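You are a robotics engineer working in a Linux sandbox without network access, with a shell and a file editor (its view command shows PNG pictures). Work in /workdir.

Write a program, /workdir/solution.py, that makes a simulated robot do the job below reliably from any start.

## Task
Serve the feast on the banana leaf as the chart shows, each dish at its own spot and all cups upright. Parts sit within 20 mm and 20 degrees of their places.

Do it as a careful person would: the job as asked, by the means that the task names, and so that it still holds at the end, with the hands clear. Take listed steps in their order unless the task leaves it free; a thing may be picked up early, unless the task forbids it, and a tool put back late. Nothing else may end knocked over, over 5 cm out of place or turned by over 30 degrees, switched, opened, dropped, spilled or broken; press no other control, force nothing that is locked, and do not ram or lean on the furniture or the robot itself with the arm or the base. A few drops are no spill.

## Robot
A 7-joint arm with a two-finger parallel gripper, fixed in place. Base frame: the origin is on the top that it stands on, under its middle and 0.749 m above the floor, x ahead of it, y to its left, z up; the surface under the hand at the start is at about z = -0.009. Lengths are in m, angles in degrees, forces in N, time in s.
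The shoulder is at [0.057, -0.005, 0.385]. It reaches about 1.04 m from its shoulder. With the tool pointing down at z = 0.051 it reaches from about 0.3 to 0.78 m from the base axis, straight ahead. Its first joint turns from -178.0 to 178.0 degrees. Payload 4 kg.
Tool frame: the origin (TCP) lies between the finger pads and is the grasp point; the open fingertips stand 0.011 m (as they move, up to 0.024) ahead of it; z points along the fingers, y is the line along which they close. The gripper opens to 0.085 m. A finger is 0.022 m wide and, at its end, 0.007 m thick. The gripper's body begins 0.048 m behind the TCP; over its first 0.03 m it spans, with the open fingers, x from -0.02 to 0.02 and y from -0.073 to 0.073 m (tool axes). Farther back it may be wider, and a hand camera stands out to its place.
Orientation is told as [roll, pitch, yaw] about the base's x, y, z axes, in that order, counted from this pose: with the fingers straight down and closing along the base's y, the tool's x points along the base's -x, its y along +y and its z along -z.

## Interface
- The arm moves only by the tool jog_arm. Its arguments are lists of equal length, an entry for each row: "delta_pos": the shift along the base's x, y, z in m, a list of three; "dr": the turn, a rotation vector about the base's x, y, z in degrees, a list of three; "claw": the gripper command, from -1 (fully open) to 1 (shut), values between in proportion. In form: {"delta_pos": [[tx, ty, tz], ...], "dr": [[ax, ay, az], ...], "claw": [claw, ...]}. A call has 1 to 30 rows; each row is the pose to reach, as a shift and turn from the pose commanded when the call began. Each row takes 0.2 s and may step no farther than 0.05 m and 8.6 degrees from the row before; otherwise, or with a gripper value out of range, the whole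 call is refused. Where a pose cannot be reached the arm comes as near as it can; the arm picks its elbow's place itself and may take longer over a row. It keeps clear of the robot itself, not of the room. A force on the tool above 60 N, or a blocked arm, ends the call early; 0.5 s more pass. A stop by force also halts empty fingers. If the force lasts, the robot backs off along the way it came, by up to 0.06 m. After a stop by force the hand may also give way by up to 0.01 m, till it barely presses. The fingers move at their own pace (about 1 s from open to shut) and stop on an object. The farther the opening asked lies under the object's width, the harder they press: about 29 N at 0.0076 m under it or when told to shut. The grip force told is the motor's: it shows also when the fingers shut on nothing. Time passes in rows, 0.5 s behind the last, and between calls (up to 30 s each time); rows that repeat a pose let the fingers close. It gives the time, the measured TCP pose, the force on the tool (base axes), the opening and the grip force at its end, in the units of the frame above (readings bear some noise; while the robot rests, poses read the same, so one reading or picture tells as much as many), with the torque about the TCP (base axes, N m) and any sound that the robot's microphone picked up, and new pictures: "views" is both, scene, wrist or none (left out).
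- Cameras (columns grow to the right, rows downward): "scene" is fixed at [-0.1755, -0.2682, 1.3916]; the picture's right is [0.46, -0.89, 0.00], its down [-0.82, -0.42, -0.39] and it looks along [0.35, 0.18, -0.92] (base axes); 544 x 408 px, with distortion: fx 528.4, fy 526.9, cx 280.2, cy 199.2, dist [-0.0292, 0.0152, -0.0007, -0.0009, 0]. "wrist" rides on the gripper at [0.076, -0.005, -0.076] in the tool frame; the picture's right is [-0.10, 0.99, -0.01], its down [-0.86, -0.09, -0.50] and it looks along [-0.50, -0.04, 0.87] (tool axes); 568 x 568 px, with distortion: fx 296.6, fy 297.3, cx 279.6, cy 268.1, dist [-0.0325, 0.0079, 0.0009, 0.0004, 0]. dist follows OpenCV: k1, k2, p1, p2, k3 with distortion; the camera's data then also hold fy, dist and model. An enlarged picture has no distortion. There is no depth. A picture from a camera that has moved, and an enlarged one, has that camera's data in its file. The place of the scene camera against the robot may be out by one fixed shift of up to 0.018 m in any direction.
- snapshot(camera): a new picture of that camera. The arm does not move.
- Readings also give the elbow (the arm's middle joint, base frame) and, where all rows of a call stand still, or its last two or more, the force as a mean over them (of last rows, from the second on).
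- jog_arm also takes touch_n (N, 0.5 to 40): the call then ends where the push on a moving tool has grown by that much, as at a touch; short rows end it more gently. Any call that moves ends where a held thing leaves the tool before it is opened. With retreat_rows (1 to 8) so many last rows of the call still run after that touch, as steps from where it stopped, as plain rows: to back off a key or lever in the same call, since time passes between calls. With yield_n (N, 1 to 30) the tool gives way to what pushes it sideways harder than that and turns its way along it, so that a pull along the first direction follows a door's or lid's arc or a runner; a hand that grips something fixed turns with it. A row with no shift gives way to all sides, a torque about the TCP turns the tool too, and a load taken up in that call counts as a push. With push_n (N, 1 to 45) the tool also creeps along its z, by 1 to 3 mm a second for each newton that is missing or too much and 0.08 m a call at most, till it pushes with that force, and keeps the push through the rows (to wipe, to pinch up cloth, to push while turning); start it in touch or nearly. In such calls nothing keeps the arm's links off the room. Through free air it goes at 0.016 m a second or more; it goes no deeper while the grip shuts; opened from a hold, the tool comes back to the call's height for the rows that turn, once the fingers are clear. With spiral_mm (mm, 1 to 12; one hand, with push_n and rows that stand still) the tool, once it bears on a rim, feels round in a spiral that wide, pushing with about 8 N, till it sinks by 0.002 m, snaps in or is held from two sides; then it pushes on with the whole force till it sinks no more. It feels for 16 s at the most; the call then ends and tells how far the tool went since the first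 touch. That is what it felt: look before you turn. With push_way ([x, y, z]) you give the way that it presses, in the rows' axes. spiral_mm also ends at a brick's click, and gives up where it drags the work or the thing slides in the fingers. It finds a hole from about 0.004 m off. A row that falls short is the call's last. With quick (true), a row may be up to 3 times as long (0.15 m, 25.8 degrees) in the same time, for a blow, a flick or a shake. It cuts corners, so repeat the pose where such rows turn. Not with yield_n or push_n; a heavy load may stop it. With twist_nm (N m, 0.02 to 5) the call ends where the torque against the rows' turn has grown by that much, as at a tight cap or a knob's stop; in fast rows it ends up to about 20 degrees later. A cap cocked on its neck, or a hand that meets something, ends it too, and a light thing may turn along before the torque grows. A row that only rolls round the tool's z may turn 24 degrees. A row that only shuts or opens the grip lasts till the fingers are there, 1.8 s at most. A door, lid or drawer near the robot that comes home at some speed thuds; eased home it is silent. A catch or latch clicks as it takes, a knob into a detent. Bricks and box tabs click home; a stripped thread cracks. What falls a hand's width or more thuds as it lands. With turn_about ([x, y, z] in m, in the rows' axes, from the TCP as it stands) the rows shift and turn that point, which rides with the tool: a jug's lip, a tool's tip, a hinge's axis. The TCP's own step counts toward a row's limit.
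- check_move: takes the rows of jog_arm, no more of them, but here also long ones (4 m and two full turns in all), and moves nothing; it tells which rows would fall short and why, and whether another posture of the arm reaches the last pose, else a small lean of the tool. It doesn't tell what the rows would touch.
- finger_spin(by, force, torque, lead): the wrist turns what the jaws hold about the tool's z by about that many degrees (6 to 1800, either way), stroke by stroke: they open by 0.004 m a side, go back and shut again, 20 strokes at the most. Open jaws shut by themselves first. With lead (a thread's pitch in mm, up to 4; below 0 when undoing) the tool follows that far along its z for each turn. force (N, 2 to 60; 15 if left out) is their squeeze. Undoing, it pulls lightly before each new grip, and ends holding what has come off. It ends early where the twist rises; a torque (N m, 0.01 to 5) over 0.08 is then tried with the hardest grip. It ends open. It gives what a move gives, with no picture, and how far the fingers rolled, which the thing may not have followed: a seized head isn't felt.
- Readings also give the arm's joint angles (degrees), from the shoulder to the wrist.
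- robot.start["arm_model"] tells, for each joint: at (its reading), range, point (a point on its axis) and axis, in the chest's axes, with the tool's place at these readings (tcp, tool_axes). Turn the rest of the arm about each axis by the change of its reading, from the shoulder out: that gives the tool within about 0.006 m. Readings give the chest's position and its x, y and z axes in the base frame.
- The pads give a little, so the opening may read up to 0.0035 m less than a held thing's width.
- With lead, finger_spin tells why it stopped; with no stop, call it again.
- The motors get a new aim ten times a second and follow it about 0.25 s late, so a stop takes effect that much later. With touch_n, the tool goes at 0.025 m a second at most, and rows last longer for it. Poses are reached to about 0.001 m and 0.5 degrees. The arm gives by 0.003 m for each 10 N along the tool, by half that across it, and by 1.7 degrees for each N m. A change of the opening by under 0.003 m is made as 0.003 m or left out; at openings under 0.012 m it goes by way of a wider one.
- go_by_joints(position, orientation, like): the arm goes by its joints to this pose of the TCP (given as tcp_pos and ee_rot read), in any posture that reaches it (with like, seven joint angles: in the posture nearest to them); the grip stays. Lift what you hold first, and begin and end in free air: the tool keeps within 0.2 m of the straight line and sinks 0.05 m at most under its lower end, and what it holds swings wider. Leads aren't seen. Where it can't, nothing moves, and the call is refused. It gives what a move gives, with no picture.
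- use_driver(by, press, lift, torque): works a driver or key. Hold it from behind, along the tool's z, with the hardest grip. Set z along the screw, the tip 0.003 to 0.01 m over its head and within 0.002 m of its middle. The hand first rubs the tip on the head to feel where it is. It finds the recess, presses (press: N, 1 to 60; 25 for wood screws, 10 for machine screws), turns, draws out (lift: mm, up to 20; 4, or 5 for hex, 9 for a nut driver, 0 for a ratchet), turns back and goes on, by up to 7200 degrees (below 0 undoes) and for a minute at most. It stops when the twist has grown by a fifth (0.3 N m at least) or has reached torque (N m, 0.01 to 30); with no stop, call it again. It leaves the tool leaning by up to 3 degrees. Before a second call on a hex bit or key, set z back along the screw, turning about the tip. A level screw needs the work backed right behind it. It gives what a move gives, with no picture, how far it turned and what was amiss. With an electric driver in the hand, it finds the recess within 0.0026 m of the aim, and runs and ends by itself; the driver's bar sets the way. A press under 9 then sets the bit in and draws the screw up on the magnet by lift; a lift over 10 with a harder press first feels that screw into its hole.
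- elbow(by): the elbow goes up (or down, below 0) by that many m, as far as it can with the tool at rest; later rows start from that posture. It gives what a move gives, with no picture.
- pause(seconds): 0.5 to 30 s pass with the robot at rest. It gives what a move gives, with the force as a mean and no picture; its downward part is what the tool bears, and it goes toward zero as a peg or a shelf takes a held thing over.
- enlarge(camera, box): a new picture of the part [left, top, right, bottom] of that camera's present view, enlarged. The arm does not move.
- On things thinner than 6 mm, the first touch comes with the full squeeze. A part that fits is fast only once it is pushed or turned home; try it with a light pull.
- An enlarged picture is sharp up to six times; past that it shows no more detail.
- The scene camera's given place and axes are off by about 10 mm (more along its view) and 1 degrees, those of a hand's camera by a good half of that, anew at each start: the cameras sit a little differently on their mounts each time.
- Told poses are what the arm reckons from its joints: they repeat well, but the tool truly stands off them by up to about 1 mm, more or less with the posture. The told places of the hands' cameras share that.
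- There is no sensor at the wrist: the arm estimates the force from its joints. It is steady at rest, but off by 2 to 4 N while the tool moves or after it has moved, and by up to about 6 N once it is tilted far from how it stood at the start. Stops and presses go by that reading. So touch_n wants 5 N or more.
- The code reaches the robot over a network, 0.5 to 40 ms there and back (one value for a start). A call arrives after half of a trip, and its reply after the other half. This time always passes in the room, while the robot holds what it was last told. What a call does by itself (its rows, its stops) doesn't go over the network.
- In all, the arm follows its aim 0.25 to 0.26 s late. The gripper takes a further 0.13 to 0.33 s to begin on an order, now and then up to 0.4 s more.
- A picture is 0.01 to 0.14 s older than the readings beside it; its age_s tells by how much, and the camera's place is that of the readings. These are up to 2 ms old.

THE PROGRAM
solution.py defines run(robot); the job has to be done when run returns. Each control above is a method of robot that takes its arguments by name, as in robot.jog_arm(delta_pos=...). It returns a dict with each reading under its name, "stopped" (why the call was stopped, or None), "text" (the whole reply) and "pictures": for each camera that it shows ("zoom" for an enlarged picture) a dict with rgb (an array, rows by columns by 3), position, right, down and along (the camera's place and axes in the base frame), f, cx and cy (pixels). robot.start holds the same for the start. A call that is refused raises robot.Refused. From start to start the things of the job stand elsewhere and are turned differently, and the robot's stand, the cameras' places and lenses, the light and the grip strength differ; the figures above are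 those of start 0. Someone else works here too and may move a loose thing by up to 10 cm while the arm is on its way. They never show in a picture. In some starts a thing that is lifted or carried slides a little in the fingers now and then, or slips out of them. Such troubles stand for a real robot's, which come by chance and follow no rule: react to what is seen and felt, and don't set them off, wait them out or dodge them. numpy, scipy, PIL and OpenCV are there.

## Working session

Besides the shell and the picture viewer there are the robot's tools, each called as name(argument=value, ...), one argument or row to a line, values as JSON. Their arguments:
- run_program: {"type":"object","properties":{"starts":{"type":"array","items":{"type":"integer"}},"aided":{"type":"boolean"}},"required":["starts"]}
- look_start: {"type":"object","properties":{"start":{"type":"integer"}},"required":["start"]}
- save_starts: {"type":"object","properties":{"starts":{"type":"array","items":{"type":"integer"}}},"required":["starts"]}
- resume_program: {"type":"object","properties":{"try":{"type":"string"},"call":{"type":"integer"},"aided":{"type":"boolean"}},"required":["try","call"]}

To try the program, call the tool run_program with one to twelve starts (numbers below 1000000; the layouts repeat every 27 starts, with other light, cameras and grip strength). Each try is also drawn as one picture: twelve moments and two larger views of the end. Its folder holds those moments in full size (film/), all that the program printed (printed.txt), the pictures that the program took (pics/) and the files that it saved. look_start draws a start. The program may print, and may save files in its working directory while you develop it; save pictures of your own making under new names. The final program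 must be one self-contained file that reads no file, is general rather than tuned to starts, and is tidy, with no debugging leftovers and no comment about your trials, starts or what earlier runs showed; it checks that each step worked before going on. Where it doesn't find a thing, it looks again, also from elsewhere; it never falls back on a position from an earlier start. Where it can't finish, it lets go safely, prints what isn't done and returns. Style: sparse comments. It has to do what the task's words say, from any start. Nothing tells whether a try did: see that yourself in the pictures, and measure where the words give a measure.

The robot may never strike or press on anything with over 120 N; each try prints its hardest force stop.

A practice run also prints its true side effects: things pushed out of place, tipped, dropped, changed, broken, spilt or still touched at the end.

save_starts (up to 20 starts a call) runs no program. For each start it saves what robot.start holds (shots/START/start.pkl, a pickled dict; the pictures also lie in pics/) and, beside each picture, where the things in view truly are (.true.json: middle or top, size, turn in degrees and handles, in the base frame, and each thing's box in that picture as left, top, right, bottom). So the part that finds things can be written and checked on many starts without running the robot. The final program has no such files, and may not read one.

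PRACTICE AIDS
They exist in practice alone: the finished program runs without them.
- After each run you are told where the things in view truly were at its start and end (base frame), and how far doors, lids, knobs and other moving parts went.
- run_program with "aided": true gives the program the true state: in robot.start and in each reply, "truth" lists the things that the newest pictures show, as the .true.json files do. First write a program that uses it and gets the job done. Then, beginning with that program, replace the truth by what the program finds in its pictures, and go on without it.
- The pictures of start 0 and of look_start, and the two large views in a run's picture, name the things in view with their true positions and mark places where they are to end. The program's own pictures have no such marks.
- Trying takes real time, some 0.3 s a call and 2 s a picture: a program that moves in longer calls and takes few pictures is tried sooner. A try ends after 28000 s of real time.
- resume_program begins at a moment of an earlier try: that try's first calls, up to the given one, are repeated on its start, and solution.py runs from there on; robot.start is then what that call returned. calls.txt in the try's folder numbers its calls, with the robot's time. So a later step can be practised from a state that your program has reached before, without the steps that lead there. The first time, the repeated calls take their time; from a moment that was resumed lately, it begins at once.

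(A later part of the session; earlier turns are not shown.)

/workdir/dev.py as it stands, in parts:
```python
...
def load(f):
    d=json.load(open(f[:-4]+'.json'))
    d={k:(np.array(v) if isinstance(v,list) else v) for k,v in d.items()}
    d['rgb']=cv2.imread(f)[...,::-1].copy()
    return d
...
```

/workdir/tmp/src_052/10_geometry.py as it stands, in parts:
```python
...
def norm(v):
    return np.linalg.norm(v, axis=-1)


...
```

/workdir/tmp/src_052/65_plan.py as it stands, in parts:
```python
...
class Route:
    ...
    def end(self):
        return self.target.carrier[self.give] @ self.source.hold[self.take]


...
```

```bash
cd /workdir; sed -n 390,900p solution.py
```

```text
class Sheet:
    """A grid of points in the x-y plane of a frame, on which pictures are laid."""

    def __init__(self, frame, low, high, step):
        self.frame, self.low, self.step = frame, np.array(low), step
        x, y = np.meshgrid(np.arange(low[0], high[0], step), np.arange(low[1], high[1], step))
        self.points = apply(frame, np.stack([x, y, 0 * x], -1))

    def local(self, cells):
        flat = self.low + self.step * np.asarray(cells, float)
        return np.concatenate([flat, 0 * flat[..., :1]], -1)

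    def vote(self, views, test):
        """Where most of the views that see a point pass the test on its tone."""
        total = 0
        for view in views:
            tone, seen = view.sample(self.points)
            total = total + np.where(test(tone), 1, -1) * seen
        return total > 0

    def blend(self, views):
        """One picture of the sheet, mostly from the views that show each point sharpest."""
        total, weights = 0, 1e-12
        for view in views:
            tone, seen = view.sample(self.points)
            sight = view.eye - self.points
            weight = (seen * np.maximum(sight @ self.frame[:3, 2], 0) / dot(sight, sight))[..., None] ** 6
            total, weights = total + weight * tone, weights + weight
        return (total / weights).astype(np.float32)


def blobs(mask):
    found = cv2.findContours(mask.astype(np.uint8), cv2.RETR_EXTERNAL, cv2.CHAIN_APPROX_NONE)[0]
    return sorted(found, key=cv2.contourArea, reverse=True)


def solid(mask, close, trim):
    """The blobs of a mask once gaps are closed, holes filled and thin parts cut off."""
    mask = cv2.morphologyEx(mask.astype(np.uint8), cv2.MORPH_CLOSE, disc(close))
    return blobs(cv2.morphologyEx(cv2.fillPoly(mask, blobs(mask), 1), cv2.MORPH_OPEN, disc(trim)))


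def filled(blob, like):
    return cv2.fillPoly(np.zeros(like.shape[:2], np.uint8), [blob], 1)


def round_hull(flat, count, carried):
    """Evenly spaced points round the hull of flat points: what they carry, and outward normals."""
    order = cv2.convexHull(flat.astype(np.float32), returnPoints=False)[:, 0]
    order = np.r_[order, order[0]]
    sides = np.diff(flat[order], axis=0)
    run = np.r_[0, np.cumsum(norm(sides))]
    stations = np.linspace(0, run[-1], 2 * count + 1)
    values = np.stack([np.interp(stations, run, column) for column in np.c_[flat, carried][order].T], -1)
    along = unit(np.diff(values[::2, :2], axis=0))
    return values[1::2, 2:], along[:, ::-1] * (1, -1)


def chart_plane(points):
    """A frame on the leaning plane that holds most points: x to the right, y up the slope."""
    points = points[(points[:, 2] > 0.04) & (points[:, 2] < 0.35)]
    if len(points) < 15:
        raise Trouble('the chart is not in sight')
    a, b, c = points[np.random.default_rng(0).integers(len(points), size=(3, 400))]
    normals = unit(np.cross(b - a, c - a))
    near = abs(dot(points - a[:, None], normals[:, None])) < 0.005
    leaning = (abs(normals[:, 2]) < 0.9) & (abs(normals[:, 2]) > 0.1)
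    points = points[near[np.argmax(near.sum(1) * leaning)]]
    if len(points) < 15:
        raise Trouble('the chart is not in sight')
    middle = points.mean(0)
    normal = np.linalg.svd(points - middle, full_matrices=False)[2][2]
    normal *= np.sign(normal[2])
    right = unit(np.cross(Z, normal))
    up = np.cross(normal, right)
    return pose(middle - up * middle[2] / up[2], np.c_[right, up, normal])


class Chart:
    """Where the chart stands, and what is drawn on it."""

    def __init__(self, views, points):
        self.frame = chart_plane(points)
        sheet = Sheet(self.frame, (-0.4, 0.015), (0.4, 0.36), 0.002)
        green = solid(sheet.vote(views, is_green), 3, 3)
        if not green or cv2.contourArea(green[0]) * sheet.step ** 2 < 0.02:
            raise Trouble('the chart is not in sight')
        drawn = sheet.local(green[0][:, 0])
        self.low, self.high = drawn.min(0), drawn.max(0)
        self.middle = apply(self.frame, (self.low + self.high) / 2)[0]
        self.right = self.frame[:3, 0]
        self.back = np.cross(Z, self.right)

    def behind_foot(self, points):
        return (points - pos(self.frame)) @ self.back

    def clearance(self, points):
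        half = max((self.high[0] - self.low[0]) / 2, 0.17) + 0.011
        return outside((points - pos(self.frame)) @ self.frame[:3, 2],
                       abs((points - self.middle) @ self.right) - half, points[..., 2] - 0.285)

    def leaf_guess(self, views):
        """The middle and length of the green patch that lies before the chart."""
        sheet = Sheet(pose(0.007 * Z), (-0.3, -0.9), (1.0, 0.9), 0.003)
        green = solid(sheet.vote(views, is_green) & (self.behind_foot(sheet.points) < 0), 3, 10)
        if not green or cv2.contourArea(green[0]) * sheet.step ** 2 < 0.03:
            raise Trouble('the leaf is not in sight')
        axes = np.c_[self.right, self.back, Z]
        patch = apply(sheet.frame, sheet.local(green[0][:, 0])) @ axes
        return axes @ (patch.min(0) + patch.max(0)) / 2, np.ptp(patch[:, 0])

    def read(self, views):
        """The paper's tone, the drawn leaf's outline and the icons, scaled to a leaf of usual length."""
        sheet = Sheet(self.frame, self.low - 0.01, self.high + 0.01, 0.0008)
        tone = sheet.blend(views)
        hull = cv2.convexHull(solid(is_green(tone), 6, 3)[0])
        leaf = filled(hull, tone)
        white = np.median(tone[cv2.dilate(leaf, disc(3)) == 0], 0)
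        tone -= white
        middle = (hull.min(0) + hull.max(0)) / 2
        step = LEAF_LENGTH / np.ptp(hull[..., 0])
        green = greenness(tone)
        marks = (green < 0.6 * np.median(green[leaf > 0])) * cv2.erode(leaf, disc(4))
        marks = cv2.fillPoly(marks, blobs(marks), 1)
        midrib = cv2.morphologyEx(marks, cv2.MORPH_OPEN, np.ones((1, 101), np.uint8))
        masks = [filled(blob, tone) for blob in solid(marks - midrib, 0, 4)]
        icons = [Icon(mask, tone, middle, step) for mask in masks if cv2.erode(mask, disc(5)).sum() > 4]
        return white, (hull[:, 0] - middle) * step, icons


class Icon:
    """A dish as the chart draws it: its place, size and colour, and how long its label is."""

    def __init__(self, mask, tone, origin, step):
        cells, tones = (np.argwhere(mask)[:, ::-1] - origin) * step, tone[mask > 0]
        core = cv2.erode(mask, disc(5))[mask > 0] > 0
        crisp = greenness(tones) <= np.percentile(greenness(tones), 70)
        self.frame = pose(np.r_[cells.mean(0), 0], about(Z, pointing(cells[crisp])))
        self.radius, self.slimness = step * np.sqrt(len(cells) / np.pi), slimness(cells)
        self.tone = np.median(tones[core], 0)
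        ink = abs((tones - self.tone).mean(1)) * (norm(cells - cells.mean(0)) < 0.75 * self.radius)
        self.letters = slimness(cells[ink >= 0.5 * np.percentile(ink, 98)])


def slimness(cells):
    return np.sqrt(np.linalg.cond(np.cov(cells.T) + 1e-8 * np.eye(2)))


def pointing(cells):
    """The way of a long patch that has its bulge on the right, or of a square patch's sides."""
    spots = (cells - cells.mean(0)) @ (1, 1j)
    stretch = np.mean(spots ** 2)
    if abs(stretch) < 0.4 * np.mean(abs(spots) ** 2):
        return np.angle(-np.mean(spots ** 4)) / 4
    angle = np.angle(stretch) / 2
    spots = spots * np.exp(-1j * angle)
    return angle + np.pi * (np.mean(spots.real ** 2 * spots.imag) < 0)


def leaf_edge(outline):
    """Points round the outline with their outward normals, in three dimensions."""
    return [np.pad(part, ((0, 0), (0, 1))) for part in round_hull(outline, 120, outline)]


def fit_leaf(views, outline, middle, angle, scale):
    """Lay the drawn outline on the real leaf's edge; give the leaf's frame and scale."""
    def placed(x):
        return x[:3] + x[4] * points @ about(Z, x[3]).T

    def misfit(x):
        edge = eyes + rays * ((x[2] - eyes[:, 2]) / rays[:, 2])[:, None]
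        return dot(edge - placed(x)[which], outward[which]) / 0.001

    points, normals = leaf_edge(outline)
    x = np.r_[middle, angle, scale]
    for reach in (0.03, 0.015, 0.008, 0.006):
        outward, offsets, found = normals @ about(Z, x[3]).T, np.linspace(-reach, reach, 41), []
        probes = placed(x)[:, None] + offsets[:, None] * outward[:, None]
        for view in views:
            tone, seen = view.sample(probes)
            green = greenness(tone)
            drop = green[:, :-6] - green[:, 6:]
            found += [(k, view.eye, probes[k, drop[k].argmax() + 3] - view.eye)
                      for k in np.flatnonzero(seen.all(1) & (green[:, 0] > 0.1) & (drop.max(1) > 0.1))]
        if len(found) < 60:
            raise Trouble('the edge of the leaf is not in sight')
        which, eyes, rays = map(np.array, zip(*found))
        x = least_squares(misfit, x, loss='cauchy', f_scale=reach / 0.006).x
    return pose(x[:3], about(Z, x[3])), x[4]


class Room:
    """The chart, the board and the leaf, as far as they are known."""

    def __init__(self):
        self.chart = self.leaf = None
        self.level = 0.02

    def measure(self, views, outline):
        """Find the leaf, and the board's edges where the wood's warm colour ends."""
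        middle, length = self.chart.leaf_guess(views)
        self.leaf, self.scale = fit_leaf(views, outline, middle, bearing(self.chart.right), length / LEAF_LENGTH)
        self.level = pos(self.leaf)[2]
        self.outline = (outline * self.scale).astype(np.float32)
        self.board, self.edges = self.leaf, []
        for angle, first, span in ((np.pi, 0.25, 0.13), (0, 0.25, 0.13), (-np.pi / 2, 0.14, 0.4)):
            sheet = Sheet(self.board @ pose(-LEAF_THICK * Z, about(Z, angle)),
                          (first, -span), (first + 0.3, span), 0.002)
            warmth = np.median(sheet.blend(views) @ (1, 0, -1), 0)
            self.edges.append(first + sheet.step * (np.argmax(warmth[:-2] - warmth[2:]) + 1))

    def doubts_leaf(self, view):
        """Tell whether the view lacks much of the leaf's edge where it should show it."""
        points, normals = leaf_edge(self.outline)
        probes = apply(self.leaf, np.vstack([points - 0.01 * normals, points + 0.01 * normals])).reshape(2, -1, 3)
        (inner, outer), seen = view.sample(probes)
        seen = seen.all(0) & ~self.hides(view.eye, probes[1]) & (unit(view.eye - probes[1])[:, 2] > 0.5)
        lacking = seen & (greenness(inner) - greenness(outer) < 0.07)
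        return lacking.sum() > 5 + 0.35 * seen.sum()

    def find_leaf(self, views):
        """Where the leaf lies now: its outline is laid on the most green, and then on the edge."""
        corner, options = self.outline.min(0), []
        for angle in bearing(self.leaf[:3, 0]) + np.radians(np.arange(-60, 61, 4)):
            sheet = Sheet(pose(pos(self.leaf), about(Z, angle)), (-0.45, -0.33), (0.45, 0.33), 0.006)
            green = np.maximum(greenness(sheet.blend(views)), 0) * (self.chart.behind_foot(sheet.points) < 0)
            cells = ((self.outline - corner) / sheet.step).round().astype(np.int32)
            pattern = cv2.fillPoly(np.zeros(cells.max(0)[::-1] + 1, np.float32), [cells], 1)
            _, merit, _, cell = cv2.minMaxLoc(cv2.matchTemplate(green, pattern, cv2.TM_CCORR))
            options.append((merit, angle, apply(sheet.frame, sheet.local(cell - corner / sheet.step))[0]))
        _, angle, middle = max(options)
        return at_height(fit_leaf(views, self.outline, middle, angle, 1.0)[0], self.level)

    def is_leaf_at(self, frame):
        edge = leaf_edge(self.outline)[0]
        return norm(apply(frame, edge) - apply(self.leaf, edge)).max() < 0.006

    def on_leaf(self, points):
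        return (points - pos(self.leaf)) @ rot(self.leaf)

    def off_board(self, points):
        """How far the points lie out beyond the board's edge."""
        u, v, _ = np.moveaxis((points - pos(self.board)) @ rot(self.board), -1, 0)
        left, right, near = self.edges
        return outside(-u - left, u - right, -v - near)

    def ground(self, point):
        if cv2.pointPolygonTest(self.outline, self.on_leaf(point)[:2].tolist(), False) > 0:
            return self.level
        return self.level - LEAF_THICK - BOARD_THICK * (self.off_board(point) > 0)

    def ground_clearance(self, points):
        u, v, over = np.moveaxis(self.on_leaf(points), -1, 0)
        length, width = abs(self.outline).max(0)
        return np.min([outside(over, abs(u) - length, abs(v) - width),
                       outside(over + LEAF_THICK, self.off_board(points) - 0.003),
                       over + LEAF_THICK + BOARD_THICK], 0)

    def clearance(self, points):
        """Distance to the chart and to the wall behind it."""
        if not self.chart:
            return points[..., 2] - 0.1
        return np.minimum(self.chart.clearance(points), 0.17 - self.chart.behind_foot(points))

    def stray(self, points):
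        """How far the points are out beyond the ends of the work, where a wall may stand."""
        if not self.chart:
            return 0 * points[..., 0]
        return np.maximum(0, abs((points - self.chart.middle) @ self.chart.right) - 0.52)

    def hides(self, eye, points):
        ray = points + np.linspace(0, 0.9, 25)[:, None, None] ** 1.5 * (eye - points)
        return np.minimum(self.chart.clearance(ray), body_clearance(ray)).min(0) < 0


# ---------------------------------------------------------------- the dishes

# Form; the grip force that holds it, in N; its size for a leaf of usual length, in mm.
SHAPES = {'cup': ('cup', 3, 50.4, 50.4, 29.8), 'small cup': ('cup', 3, 36.6, 36.6, 23.9),
          'tumbler': ('cup', 3, 46.6, 46.6, 55.8), 'mound': ('dome', 0.8, 55.8, 55.8, 36.7),
          'pappadam': ('ball', 0.6, 57.7, 57.7, 19.0), 'fritter': ('ball', 0.4, 39.7, 39.7, 27.9),
          'chunk': ('cube', 3, 19.8, 19.8, 17.9), 'banana': ('spindle', 0.4, 79.2, 26.8, 26.6)}

# Name, shape, and the tones of the icon and of the food, against white paper.
MENU = [('thoran', 'cup', (0.03, 0.02, -0.1), (-0.06, -0.07, -0.17)),
        ('curd', 'cup', (0.1, 0.1, 0.11), (0.05, 0.06, 0.06)),
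        ('beet', 'cup', (-0.06, -0.96, -0.44), (-0.05, -0.86, -0.34)),
        ('avial', 'cup', (0.0, -0.1, -0.99), (-0.14, -0.22, -0.86)),
        ('beans', 'cup', (-1.12, -0.79, -1.11), (-1.07, -0.73, -1.14)),
        ('pumpkin', 'cup', (-0.07, -0.59, -1.23), (-0.18, -0.71, -1.15)),
        ('ginger', 'small cup', (-0.93, -1.1, -1.09), (-0.81, -1.01, -1.04)),
        ('mango', 'small cup', (-0.15, -1.03, -1.06), (-0.25, -1.1, -1.19)),
        ('lime', 'small cup', (-0.08, -0.21, -1.18), (-0.13, -0.31, -1.11)),
        ('jaggery payasam', 'tumbler', (-0.65, -0.99, -1.19), (-0.49, -0.83, -1.08)),
        ('milk payasam', 'tumbler', (0.0, -0.03, -0.06), (-0.07, -0.15, -0.18)),
        ('rice', 'mound', (-0.05, -0.11, -0.16), (-0.02, -0.11, -0.14)),
        ('rice', 'mound', (-0.05, -0.11, -0.16), (-0.02, -0.11, -0.14)),
        ('pappadam', 'pappadam', (-0.02, -0.15, -0.63), (-0.05, -0.19, -0.61)),
        ('fritter', 'fritter', (-0.79, -1.09, -1.21), (-0.7, -1.04, -1.19)),
        ('chunk', 'chunk', (-0.1, -0.34, -0.78), (-0.08, -0.28, -0.65)),
        ('chunk', 'chunk', (-0.1, -0.34, -0.78), (-0.08, -0.28, -0.65)),
        ('banana', 'banana', (0.02, -0.08, -1.07), (-0.12, -0.23, -1.02))]

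# The two pale curries differ most in that one has red and green bits in it.
GARNISHED = {'thoran': 1, 'curd': -1}

UPRIGHT, LYING, ASKEW = (0,), (90,), (0, 20, 38, 54, 68, 88, 105, 130, 155, 180)


class Shape:
    """A convex body round its middle, as points on its surface."""

    def __init__(self, form, grip, size):
        self.form, self.grip, self.half = form, grip, np.array(size) / 2
        self.radius, self.width = self.half[0], 2 * self.half[1]
        self.is_cup, self.is_soft = form == 'cup', form not in ('cup', 'cube')
        self.flattest = 0.9 if form == 'cube' else 1.15  # how far from plumb the fingers may come to it
        self.period = {'cube': np.pi / 2, 'spindle': 2 * np.pi}.get(form, 0)
        ring = heading(np.arange(36) * np.pi / 18)
        sphere = np.vstack([np.cos(a) * ring + np.sin(a) * Z for a in np.linspace(-1.5, 1.5, 15)])
        self.rim = None
        if form == 'cup':
            points = np.vstack([ring + Z, 0.96 * ring - 0.67 * Z, 0.81 * ring - Z])
            self.rim = ring * (self.radius - 0.0011) + self.half * Z
            self.foot = points[-len(ring):] * self.half
        elif form == 'dome':
            points = np.maximum(sphere * (1, 1, 1.35) - 0.35 * Z, -1)
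        elif form == 'cube':
            points = np.sign(sphere.round(6)) * 0.75 + 0.25 * sphere
            self.rim = (points * (0.96, 0.96, 0) + 0.92 * Z) * self.half
        elif form == 'spindle':
            x = sphere[:, 2:]
            points = sphere[:, ::-1] * (1 - 0.12 * x * (Y + Z)) + (0.6 * x ** 2 - 0.2) * Y
        else:
            points = sphere
        self.points = points * self.half
        self.footprint = np.sqrt(cv2.contourArea(cv2.convexHull(self.points[:, :2].astype(np.float32))) / np.pi)

    def distance(self, frame, points):
        x, y, z = np.moveaxis(abs((points - pos(frame)) @ rot(frame)), -1, 0)
        length, width, height = self.half
        if self.form == 'cube':
            return outside(x - length, y - width, z - height)
        return outside(np.hypot(np.maximum(x - length + width, 0), y) - width, z - height)

    def under(self, axes):
        """How far the body reaches down from its middle."""
        return -(axes[..., 2, :] @ self.points.T).min(-1)

    def postures(self, tilts):
        """The ways in which the body may stand at these tilts that look different."""
        most = {'cube': 20, 'spindle': 20, 'ball': 90}.get(self.form, 180)
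        level = np.arange(0, np.clip(self.period, 0.1, np.pi) - 0.01, np.pi / 8)
        return np.array([about(Z, way) @ about(Y, np.radians(tilt)) for tilt in np.unique(np.minimum(tilts, most))
                         for way in (np.arange(24) * np.pi / 12 if tilt % 180 else level)])

    def plain(self, axes):
        """The points that give the plainest edge: steel walls mirror what they stand on."""
        if self.rim is None or -0.93 < axes[2, 2] < 0.6:
            return self.points
        return self.rim if axes[2, 2] > 0 else self.foot

    def outline(self, frame, view, count=36):
        """Points of the body along its plain edge in the view, with their normals in the picture."""
        face = facing(frame, view)
        bodies = [self.plain(frame) if abs(face) > 0.4 else self.points]
        if self.is_cup and bodies[0] is self.points and abs(face) > 0.25:
            bodies.append(self.rim if face > 0 else self.foot)
        return [np.vstack(part) for part in zip(*(round_hull(view.project(apply(frame, body)), count, body)
                                                  for body in bodies))]


def is_lying(frame):
    return frame[2, 2] < 0.6


def facing(frame, view):
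    return unit(view.eye - pos(frame)) @ frame[:3, 2]


def spin_spread(shape, frame):
    return 0.5 if shape.period or is_lying(frame) else 1e-6


def doubled(normals):
    x, y = normals.T
    return np.c_[x * x - y * y, 2 * x * y]


def tone_gap(a, b):
    """Difference in colour, with little weight on brightness."""
    gap = np.subtract(a, b)
    return norm(gap - 0.8 * gap.mean(-1, keepdims=True))


def edge_profiles(shape, frame, views, offsets, bands=(0,)):
    """Edge strength across the outline, and how the outline moves as the body shifts and turns."""
    strengths, slopes = [], []
    for view in views:
        body, normals = shape.outline(frame, view)
        points = apply(frame, body)
        pixels = view.project(points)
        slope = np.stack([dot(view.project(points + 1e-4 * axis) - pixels, normals) for axis in np.eye(3)], -1)
        across = normals * norm(slope)[:, None] / 1e-4
        edges = np.mean([lookup(view.edges, pixels[:, None] + across[:, None] * (offsets + band)[:, None])
                         for band in bands], 0)
        seen = view.sees(points)
        strengths.append(dot(edges, doubled(normals)[:, None])[seen] * len(bands) ** 0.6)
        slopes.append(np.c_[unit(slope), np.cross(points - pos(frame), unit(slope))][seen])
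    return np.vstack(strengths), np.vstack(slopes)


def fit_body(shape, guess, views, spread, axes=np.eye(3)):
    """The pose whose outline lies on edges in the views, and how well it does.

    The spread says how far the guess may be out: shifts along the axes, then turns about them.
    """
    def frame_at(x):
        change = basis @ x
        return pose(pos(guess) + change[:3], turn(change[3:]) @ rot(guess))

    basis = np.kron(np.eye(2), axes) * spread
    bands = (-0.0011, 0.0011) if shape.is_cup and not is_lying(guess) else (0,)
    offsets = np.linspace(-0.012, 0.012, 61)
    strength, slope = edge_profiles(shape, guess, views, offsets, bands)
    if len(slope) < 10:
        return guess, 0.0
    grid = np.array(list(product(*(np.linspace(-1, 1, 9) * min(2, 0.008 / s) for s in spread[:3]))))
    cells = np.clip(np.searchsorted(offsets, slope @ basis[:, :3] @ grid.T), 0, len(offsets) - 1)
    merit = np.take_along_axis(cv2.blur(strength, (5, 1)), cells, 1).mean(0)
    if merit.max() < 0.1:
        return guess, 0.0
    x = np.r_[grid[np.argmax(merit - 0.005 * dot(grid, grid))], 0, 0, 0]
    for reach in (0.005, 0.004, 0.003, 0.002, 0.0015, 0.0015):
        offsets = np.linspace(-1.5, 1.5, 31) * reach
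        strength, slope = edge_profiles(shape, frame_at(x), views, offsets, bands)
        if len(slope) < 10:
            return guess, 0.0
        strength = strength * np.exp(-0.5 * (offsets / reach) ** 2)
        found, slope, step = offsets[strength.argmax(1)], slope @ basis, np.zeros(6)
        for _ in range(3):
            weight = 30 / len(slope) * np.clip(strength.max(1), 0, 0.7) / (0.001 ** 2 + (found - slope @ step) ** 2)
            step = np.linalg.solve(slope.T * weight @ slope + np.eye(6), slope.T @ (weight * found) - x)
        x += step
    strength, _ = edge_profiles(shape, frame_at(x), views, np.linspace(-0.0012, 0.0012, 7))
    return frame_at(x), np.minimum(strength.max(1) / 0.7, 1).sum() / max(len(strength), 18) - 0.015 * x @ x


@dataclass(eq=False)
class Sighting:
    shape: Shape
    frame: np.ndarray
    merit: float
    tone: np.ndarray = None
    garnish: float = 0.0  # from -1 (plain) to 1


def best_first(sightings):
    return sorted(sightings, key=lambda sighting: -sighting.merit)


def apart(sightings, count):
    """The first so many sightings that are not at the same place."""
    kept = []
    for sighting in sightings:
        if len(kept) < count and all(norm(pos(sighting.frame) - pos(other.frame)) > 0.014 for other in kept):
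            kept.append(sighting)
    return kept


def shapes_of(dishes):
    return list(dict.fromkeys(dish.shape for dish in dishes))


@dataclass(eq=False)
class Dish:
    name: str
    shape: Shape
    tone: tuple
    goal: np.ndarray
    frame: np.ndarray = None
    lost: bool = True
    parking: np.ndarray = None
    tries: int = 0
    searches: int = 0

    @property
    def bottom(self):
        return pos(self.frame)[2] - self.shape.under(rot(self.frame))

    @property
    def parked(self):
        return self.parking is not None and norm(pos(self.frame) - self.parking) < 0.03

    def colour_gap(self, tone):
        """How far the tone is from this food's, allowing for glare and for a vivid camera."""
        colour, change = np.exp(self.tone), np.linspace(0, 0.6, 13)[:, None]
        glaring, vivid = colour + change, colour + 0.8 * change * (colour - colour.mean())
        return np.min(tone_gap(np.log([glaring, vivid]), tone) + 0.15 * change.T)

    def likeness(self, sighting):
        if sighting.shape is not self.shape:
            return 0.0
        colour = 0.2 - 0.1 * is_lying(sighting.frame) if sighting.tone is None else self.colour_gap(sighting.tone)
        garnish = max(0, -GARNISHED.get(self.name, 0) * sighting.garnish)
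        return sighting.merit - 0.5 * colour - 2 * colour ** 2 - 0.07 * garnish

    def claim(self, sighting):
        """The likeness, less the more the dish would have to have moved or turned over."""
        moved = 0 if self.frame is None else norm(pos(sighting.frame) - pos(self.frame))
        return (self.likeness(sighting) - 0.2 * moved + 0.12 * min(sighting.frame[2, 2], 0)
```

```bash
cd /workdir; cat > tmp/m52.txt <<'E'
834 460 16 445 143 452 80 468 -48 396 9 404 -57 413 254 439 202 384 196 295 -63 290 -4 298 138 305 71 272 205 381 103 369 289 -174
835 443 -129 430 7 437 -61 451 -196 375 -136 382 -204 396 123 423 69 364 63 269 -215 263 -148 273 2 279 -68 246 73 359 -34 350 160 -84
836 406 -205 416 -69 411 -136 400 -274 336 -198 331 -267 404 53 421 -5 361 0 216 -258 222 -189 254 -113 261 -44 248 33 341 -96 363 99 -3
837 459 -163 453 -31 457 -96 463 -230 392 -167 396 -233 427 88 450 32 391 30 285 -238 282 -173 300 -25 303 -96 278 47 384 -66 383 126 4
838 454 -57 449 73 452 8 457 -121 390 -58 392 -122 429 184 449 130 394 129 285 -126 282 -61 305 11 304 79 284 148 382 38 387 222 2
839 477 139 399 236 438 187 517 90 429 100 468 52 314 311 363 280 319 246 387 -14 348 34 280 156 321 104 226 197 364 170 261 314 129
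840 456 -183 448 -49 452 -116 458 -252 386 -188 389 -256 423 73 446 17 386 14 275 -261 273 -193 295 -114 292 -44 269 31 378 -83 378 113 -178
841 422 193 326 269 373 231 472 154 385 144 434 105 226 323 279 306 245 262 370 24 321 62 278 123 226 164 164 192 306 197 172 315 -127
842 415 200 331 309 373 255 458 146 360 158 404 103 239 393 291 360 244 323 315 32 271 87 198 221 244 166 137 269 293 236 179 399 128
843 334 -249 416 -150 374 -199 292 -299 282 -206 241 -257 475 -46 455 -102 409 -64 158 -189 199 -139 309 -45 266 -96 340 21 342 -128 468 10 51
844 438 -203 549 -111 493 -157 383 -246 392 -146 338 -190 635 -15 601 -70 562 -21 264 -98 319 -53 399 -23 456 24 504 88 473 -73 639 48 39
845 434 182 420 319 426 250 439 114 363 177 369 109 388 439 415 383 354 379 257 99 250 166 267 248 261 318 236 388 349 279 340 477 5
E
cat > tmp/meas.py <<'E'
import sys,glob,pickle,numpy as np
names='thoran curd beet avial beans pumpkin ginger mango lime jaggery milk rice rice pappadam fritter chunk'.split()
pats=[]
for f in sorted(glob.glob('runs/0[34]*/end.pkl')):
    D=pickle.load(open(f,'rb'))['dishes']
    if len(D)!=18: continue
    z=np.array([g[0,3]+1j*g[1,3] for _,g,_,_ in D]);w=np.array([g[0,0]+1j*g[1,0] for _,g,_,_ in D])
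    u=z[6]-z[3];z=(z-z[:11].mean())/u;w=w/u*abs(u)
    for a in (11,15):
        if z[a].real<z[a+1].real: z[[a,a+1]]=z[[a+1,a]];w[[a,a+1]]=w[[a+1,a]]
    pats.append(np.r_[z,w[15]**4])
pats=np.array(pats);P=np.median(pats.real,0)+1j*np.median(pats.imag,0);print(len(pats),'chart readings')
for l in open(sys.argv[1]):
    v=np.array(l.split(),float);q=v[1:33:2]+1j*v[2:33:2]
    A=np.c_[P[:18],np.ones(18)];c=np.linalg.lstsq(A[:11],q[:11],rcond=None)[0];G=A@c
    e=abs(G[:16]-q);e[11:13]=abs(G[11:13,None]-q[11:13]).min(0);e[15]=abs(G[15:17]-q[15]).min()
    yaw=(v[33]-np.degrees(np.angle(c[0])+np.angle(P[18])/4)+45)%90-45
    print(int(v[0]),'worst %.1f mm %s; chunk %.0f deg'%(e.max(),names[e.argmax()],yaw))
E
python3 tmp/meas.py tmp/m52.txt
```

```text
43 chart readings
834 worst 4.2 mm jaggery; chunk -0 deg
835 worst 1.8 mm rice; chunk -0 deg
836 worst 2.9 mm fritter; chunk 2 deg
837 worst 2.7 mm fritter; chunk 1 deg
838 worst 2.6 mm curd; chunk 0 deg
839 worst 1.8 mm pumpkin; chunk -0 deg
840 worst 3.2 mm fritter; chunk -1 deg
841 worst 2.0 mm rice; chunk 1 deg
842 worst 1.7 mm rice; chunk -0 deg
843 worst 1.9 mm lime; chunk 0 deg
844 worst 1.5 mm thoran; chunk -0 deg
845 worst 2.8 mm rice; chunk -0 deg
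```

```bash
cd /workdir; cat > tmp/ends3.py <<'E'
import sys,glob,json,numpy as np,cv2
from PIL import Image,ImageDraw
rows=[np.array(l.split(),float) for l in open(sys.argv[2])];pre=sys.argv[3]
W=Image.new('RGB',(3*560,380*((len(rows)+2)//3)))
for i,v in enumerate(rows):
    q=(v[1:33:2]+1j*v[2:33:2])/1000;u=q[3]-q[1];u/=abs(u);m=q[14]-0.035j*u-0.005*u
    x,y=np.meshgrid(np.arange(-280,280)/1000,-np.arange(-190,190)/1000);p=m+(x+1j*y)*u
    P=np.stack([p.real,p.imag,0*x+0.018],-1);tot=0;ws=1e-30
    for f in sorted(glob.glob('runs/%s_start%d/pics/*_wrist.png'%(pre,v[0])))[-7:-2]:
        c=json.load(open(f[:-3]+'json'));im=np.array(Image.open(f).convert('RGB'))
        L=(P-c['position'])@np.c_[c['right'],c['down'],c['along']];a=L[...,:2]/L[...,2:];r2=(a*a).sum(-1,keepdims=True)
        px=(a*(1+c['dist'][0]*r2+c['dist'][1]*r2*r2)*c['f']+(c['cx'],c['cy'])).astype(np.float32)
        ok=(px.min(-1)>2)&(px[...,0]<im.shape[1]-2)&(a[...,1]<0.3)
        w=(ok/np.linalg.norm(L,axis=-1)**40)[...,None];tot=tot+w*cv2.remap(im,px,None,cv2.INTER_LINEAR);ws=ws+w
    im=Image.fromarray((tot/ws).astype(np.uint8));ImageDraw.Draw(im).text((5,5),str(int(v[0])),fill=(255,0,0));W.paste(im,(560*(i%3),380*(i//3)))
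W.save(sys.argv[1])
E
python3 tmp/ends3.py tmp/e3.png tmp/m52.txt 052
```

```text
(no output)
```

View /workdir/tmp/e3.png

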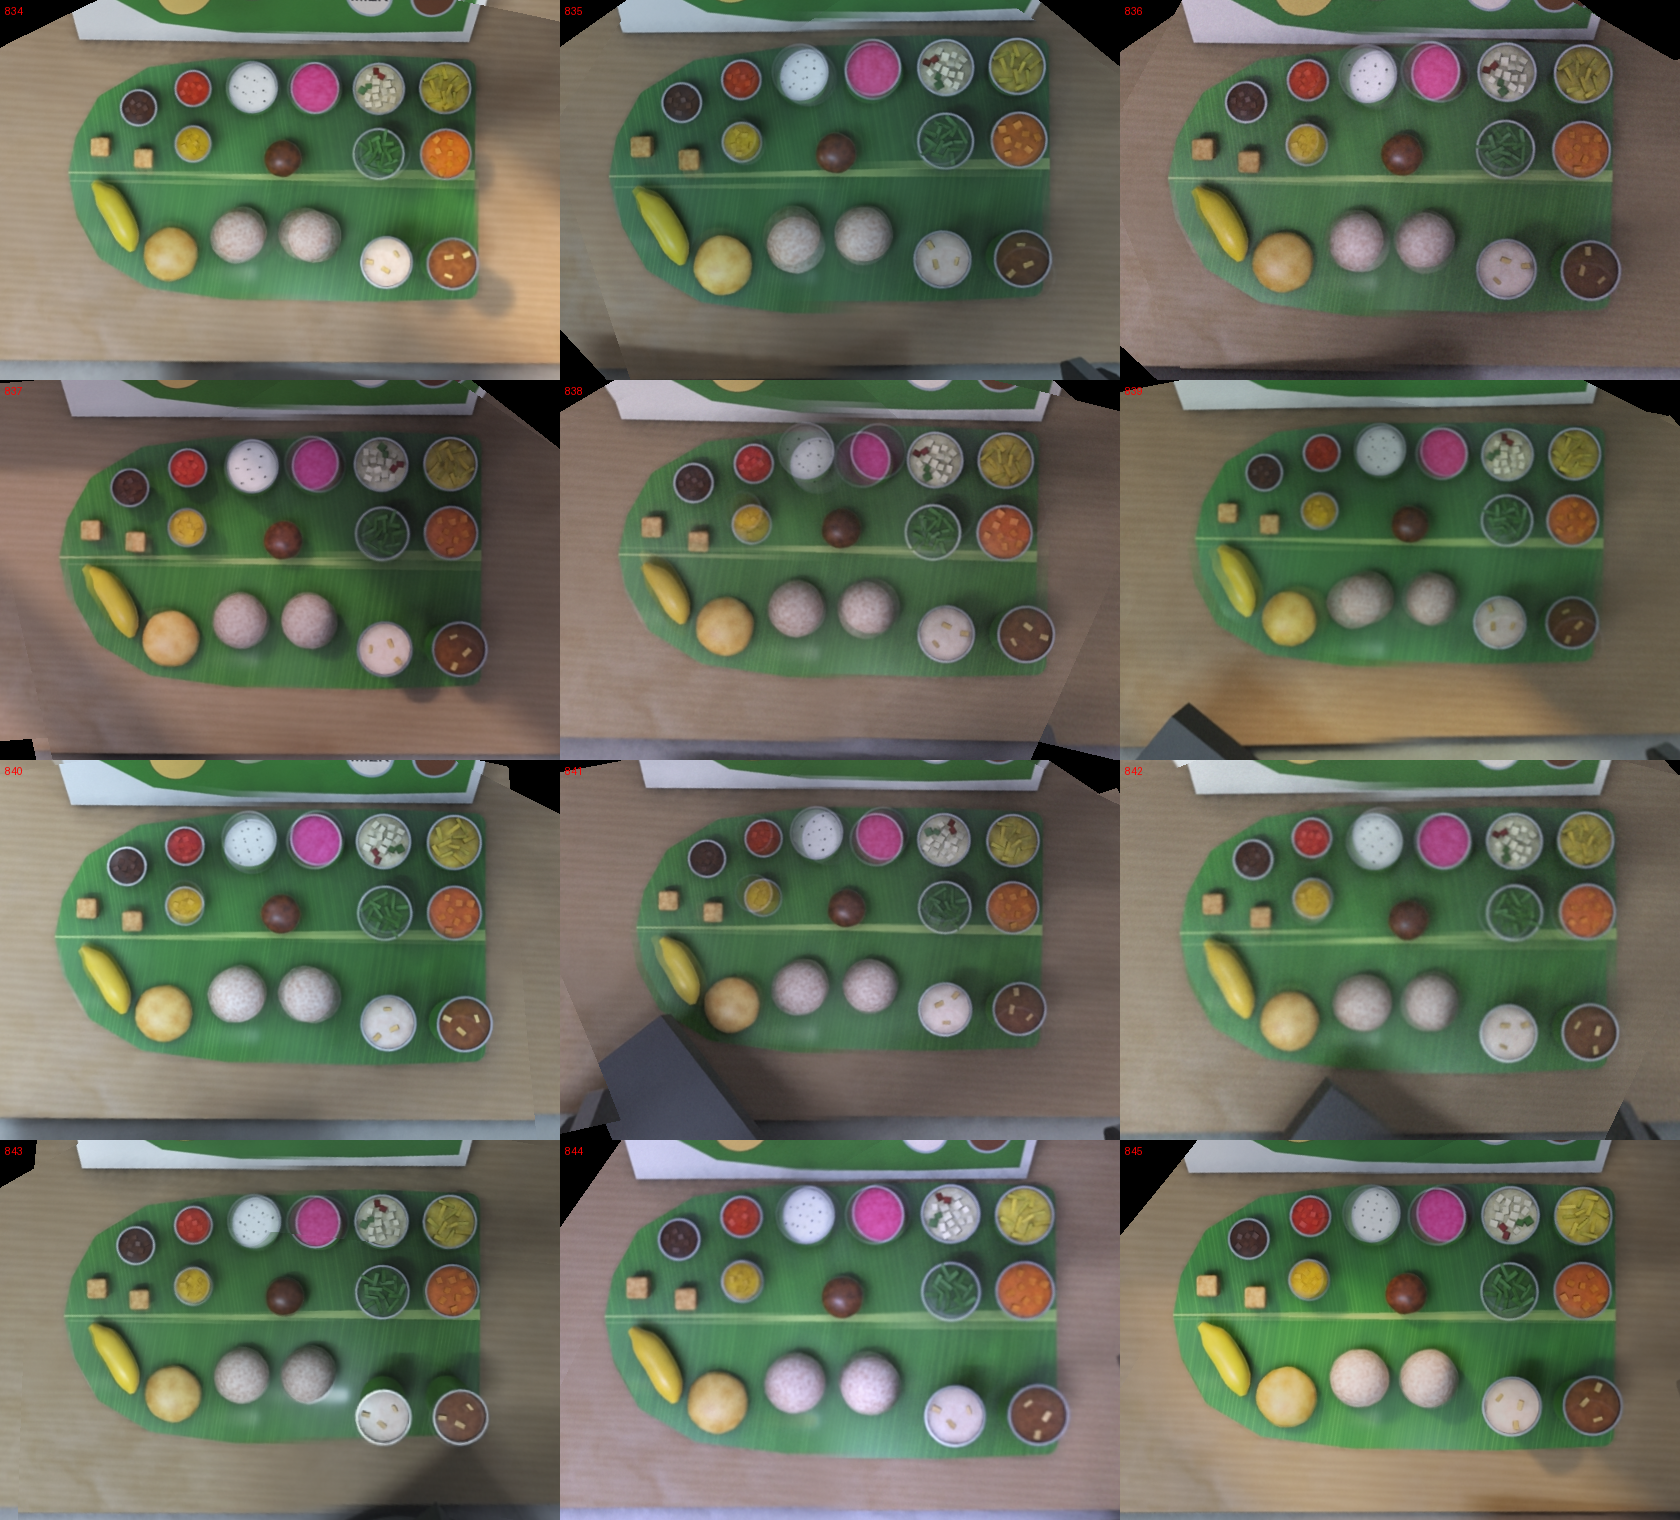

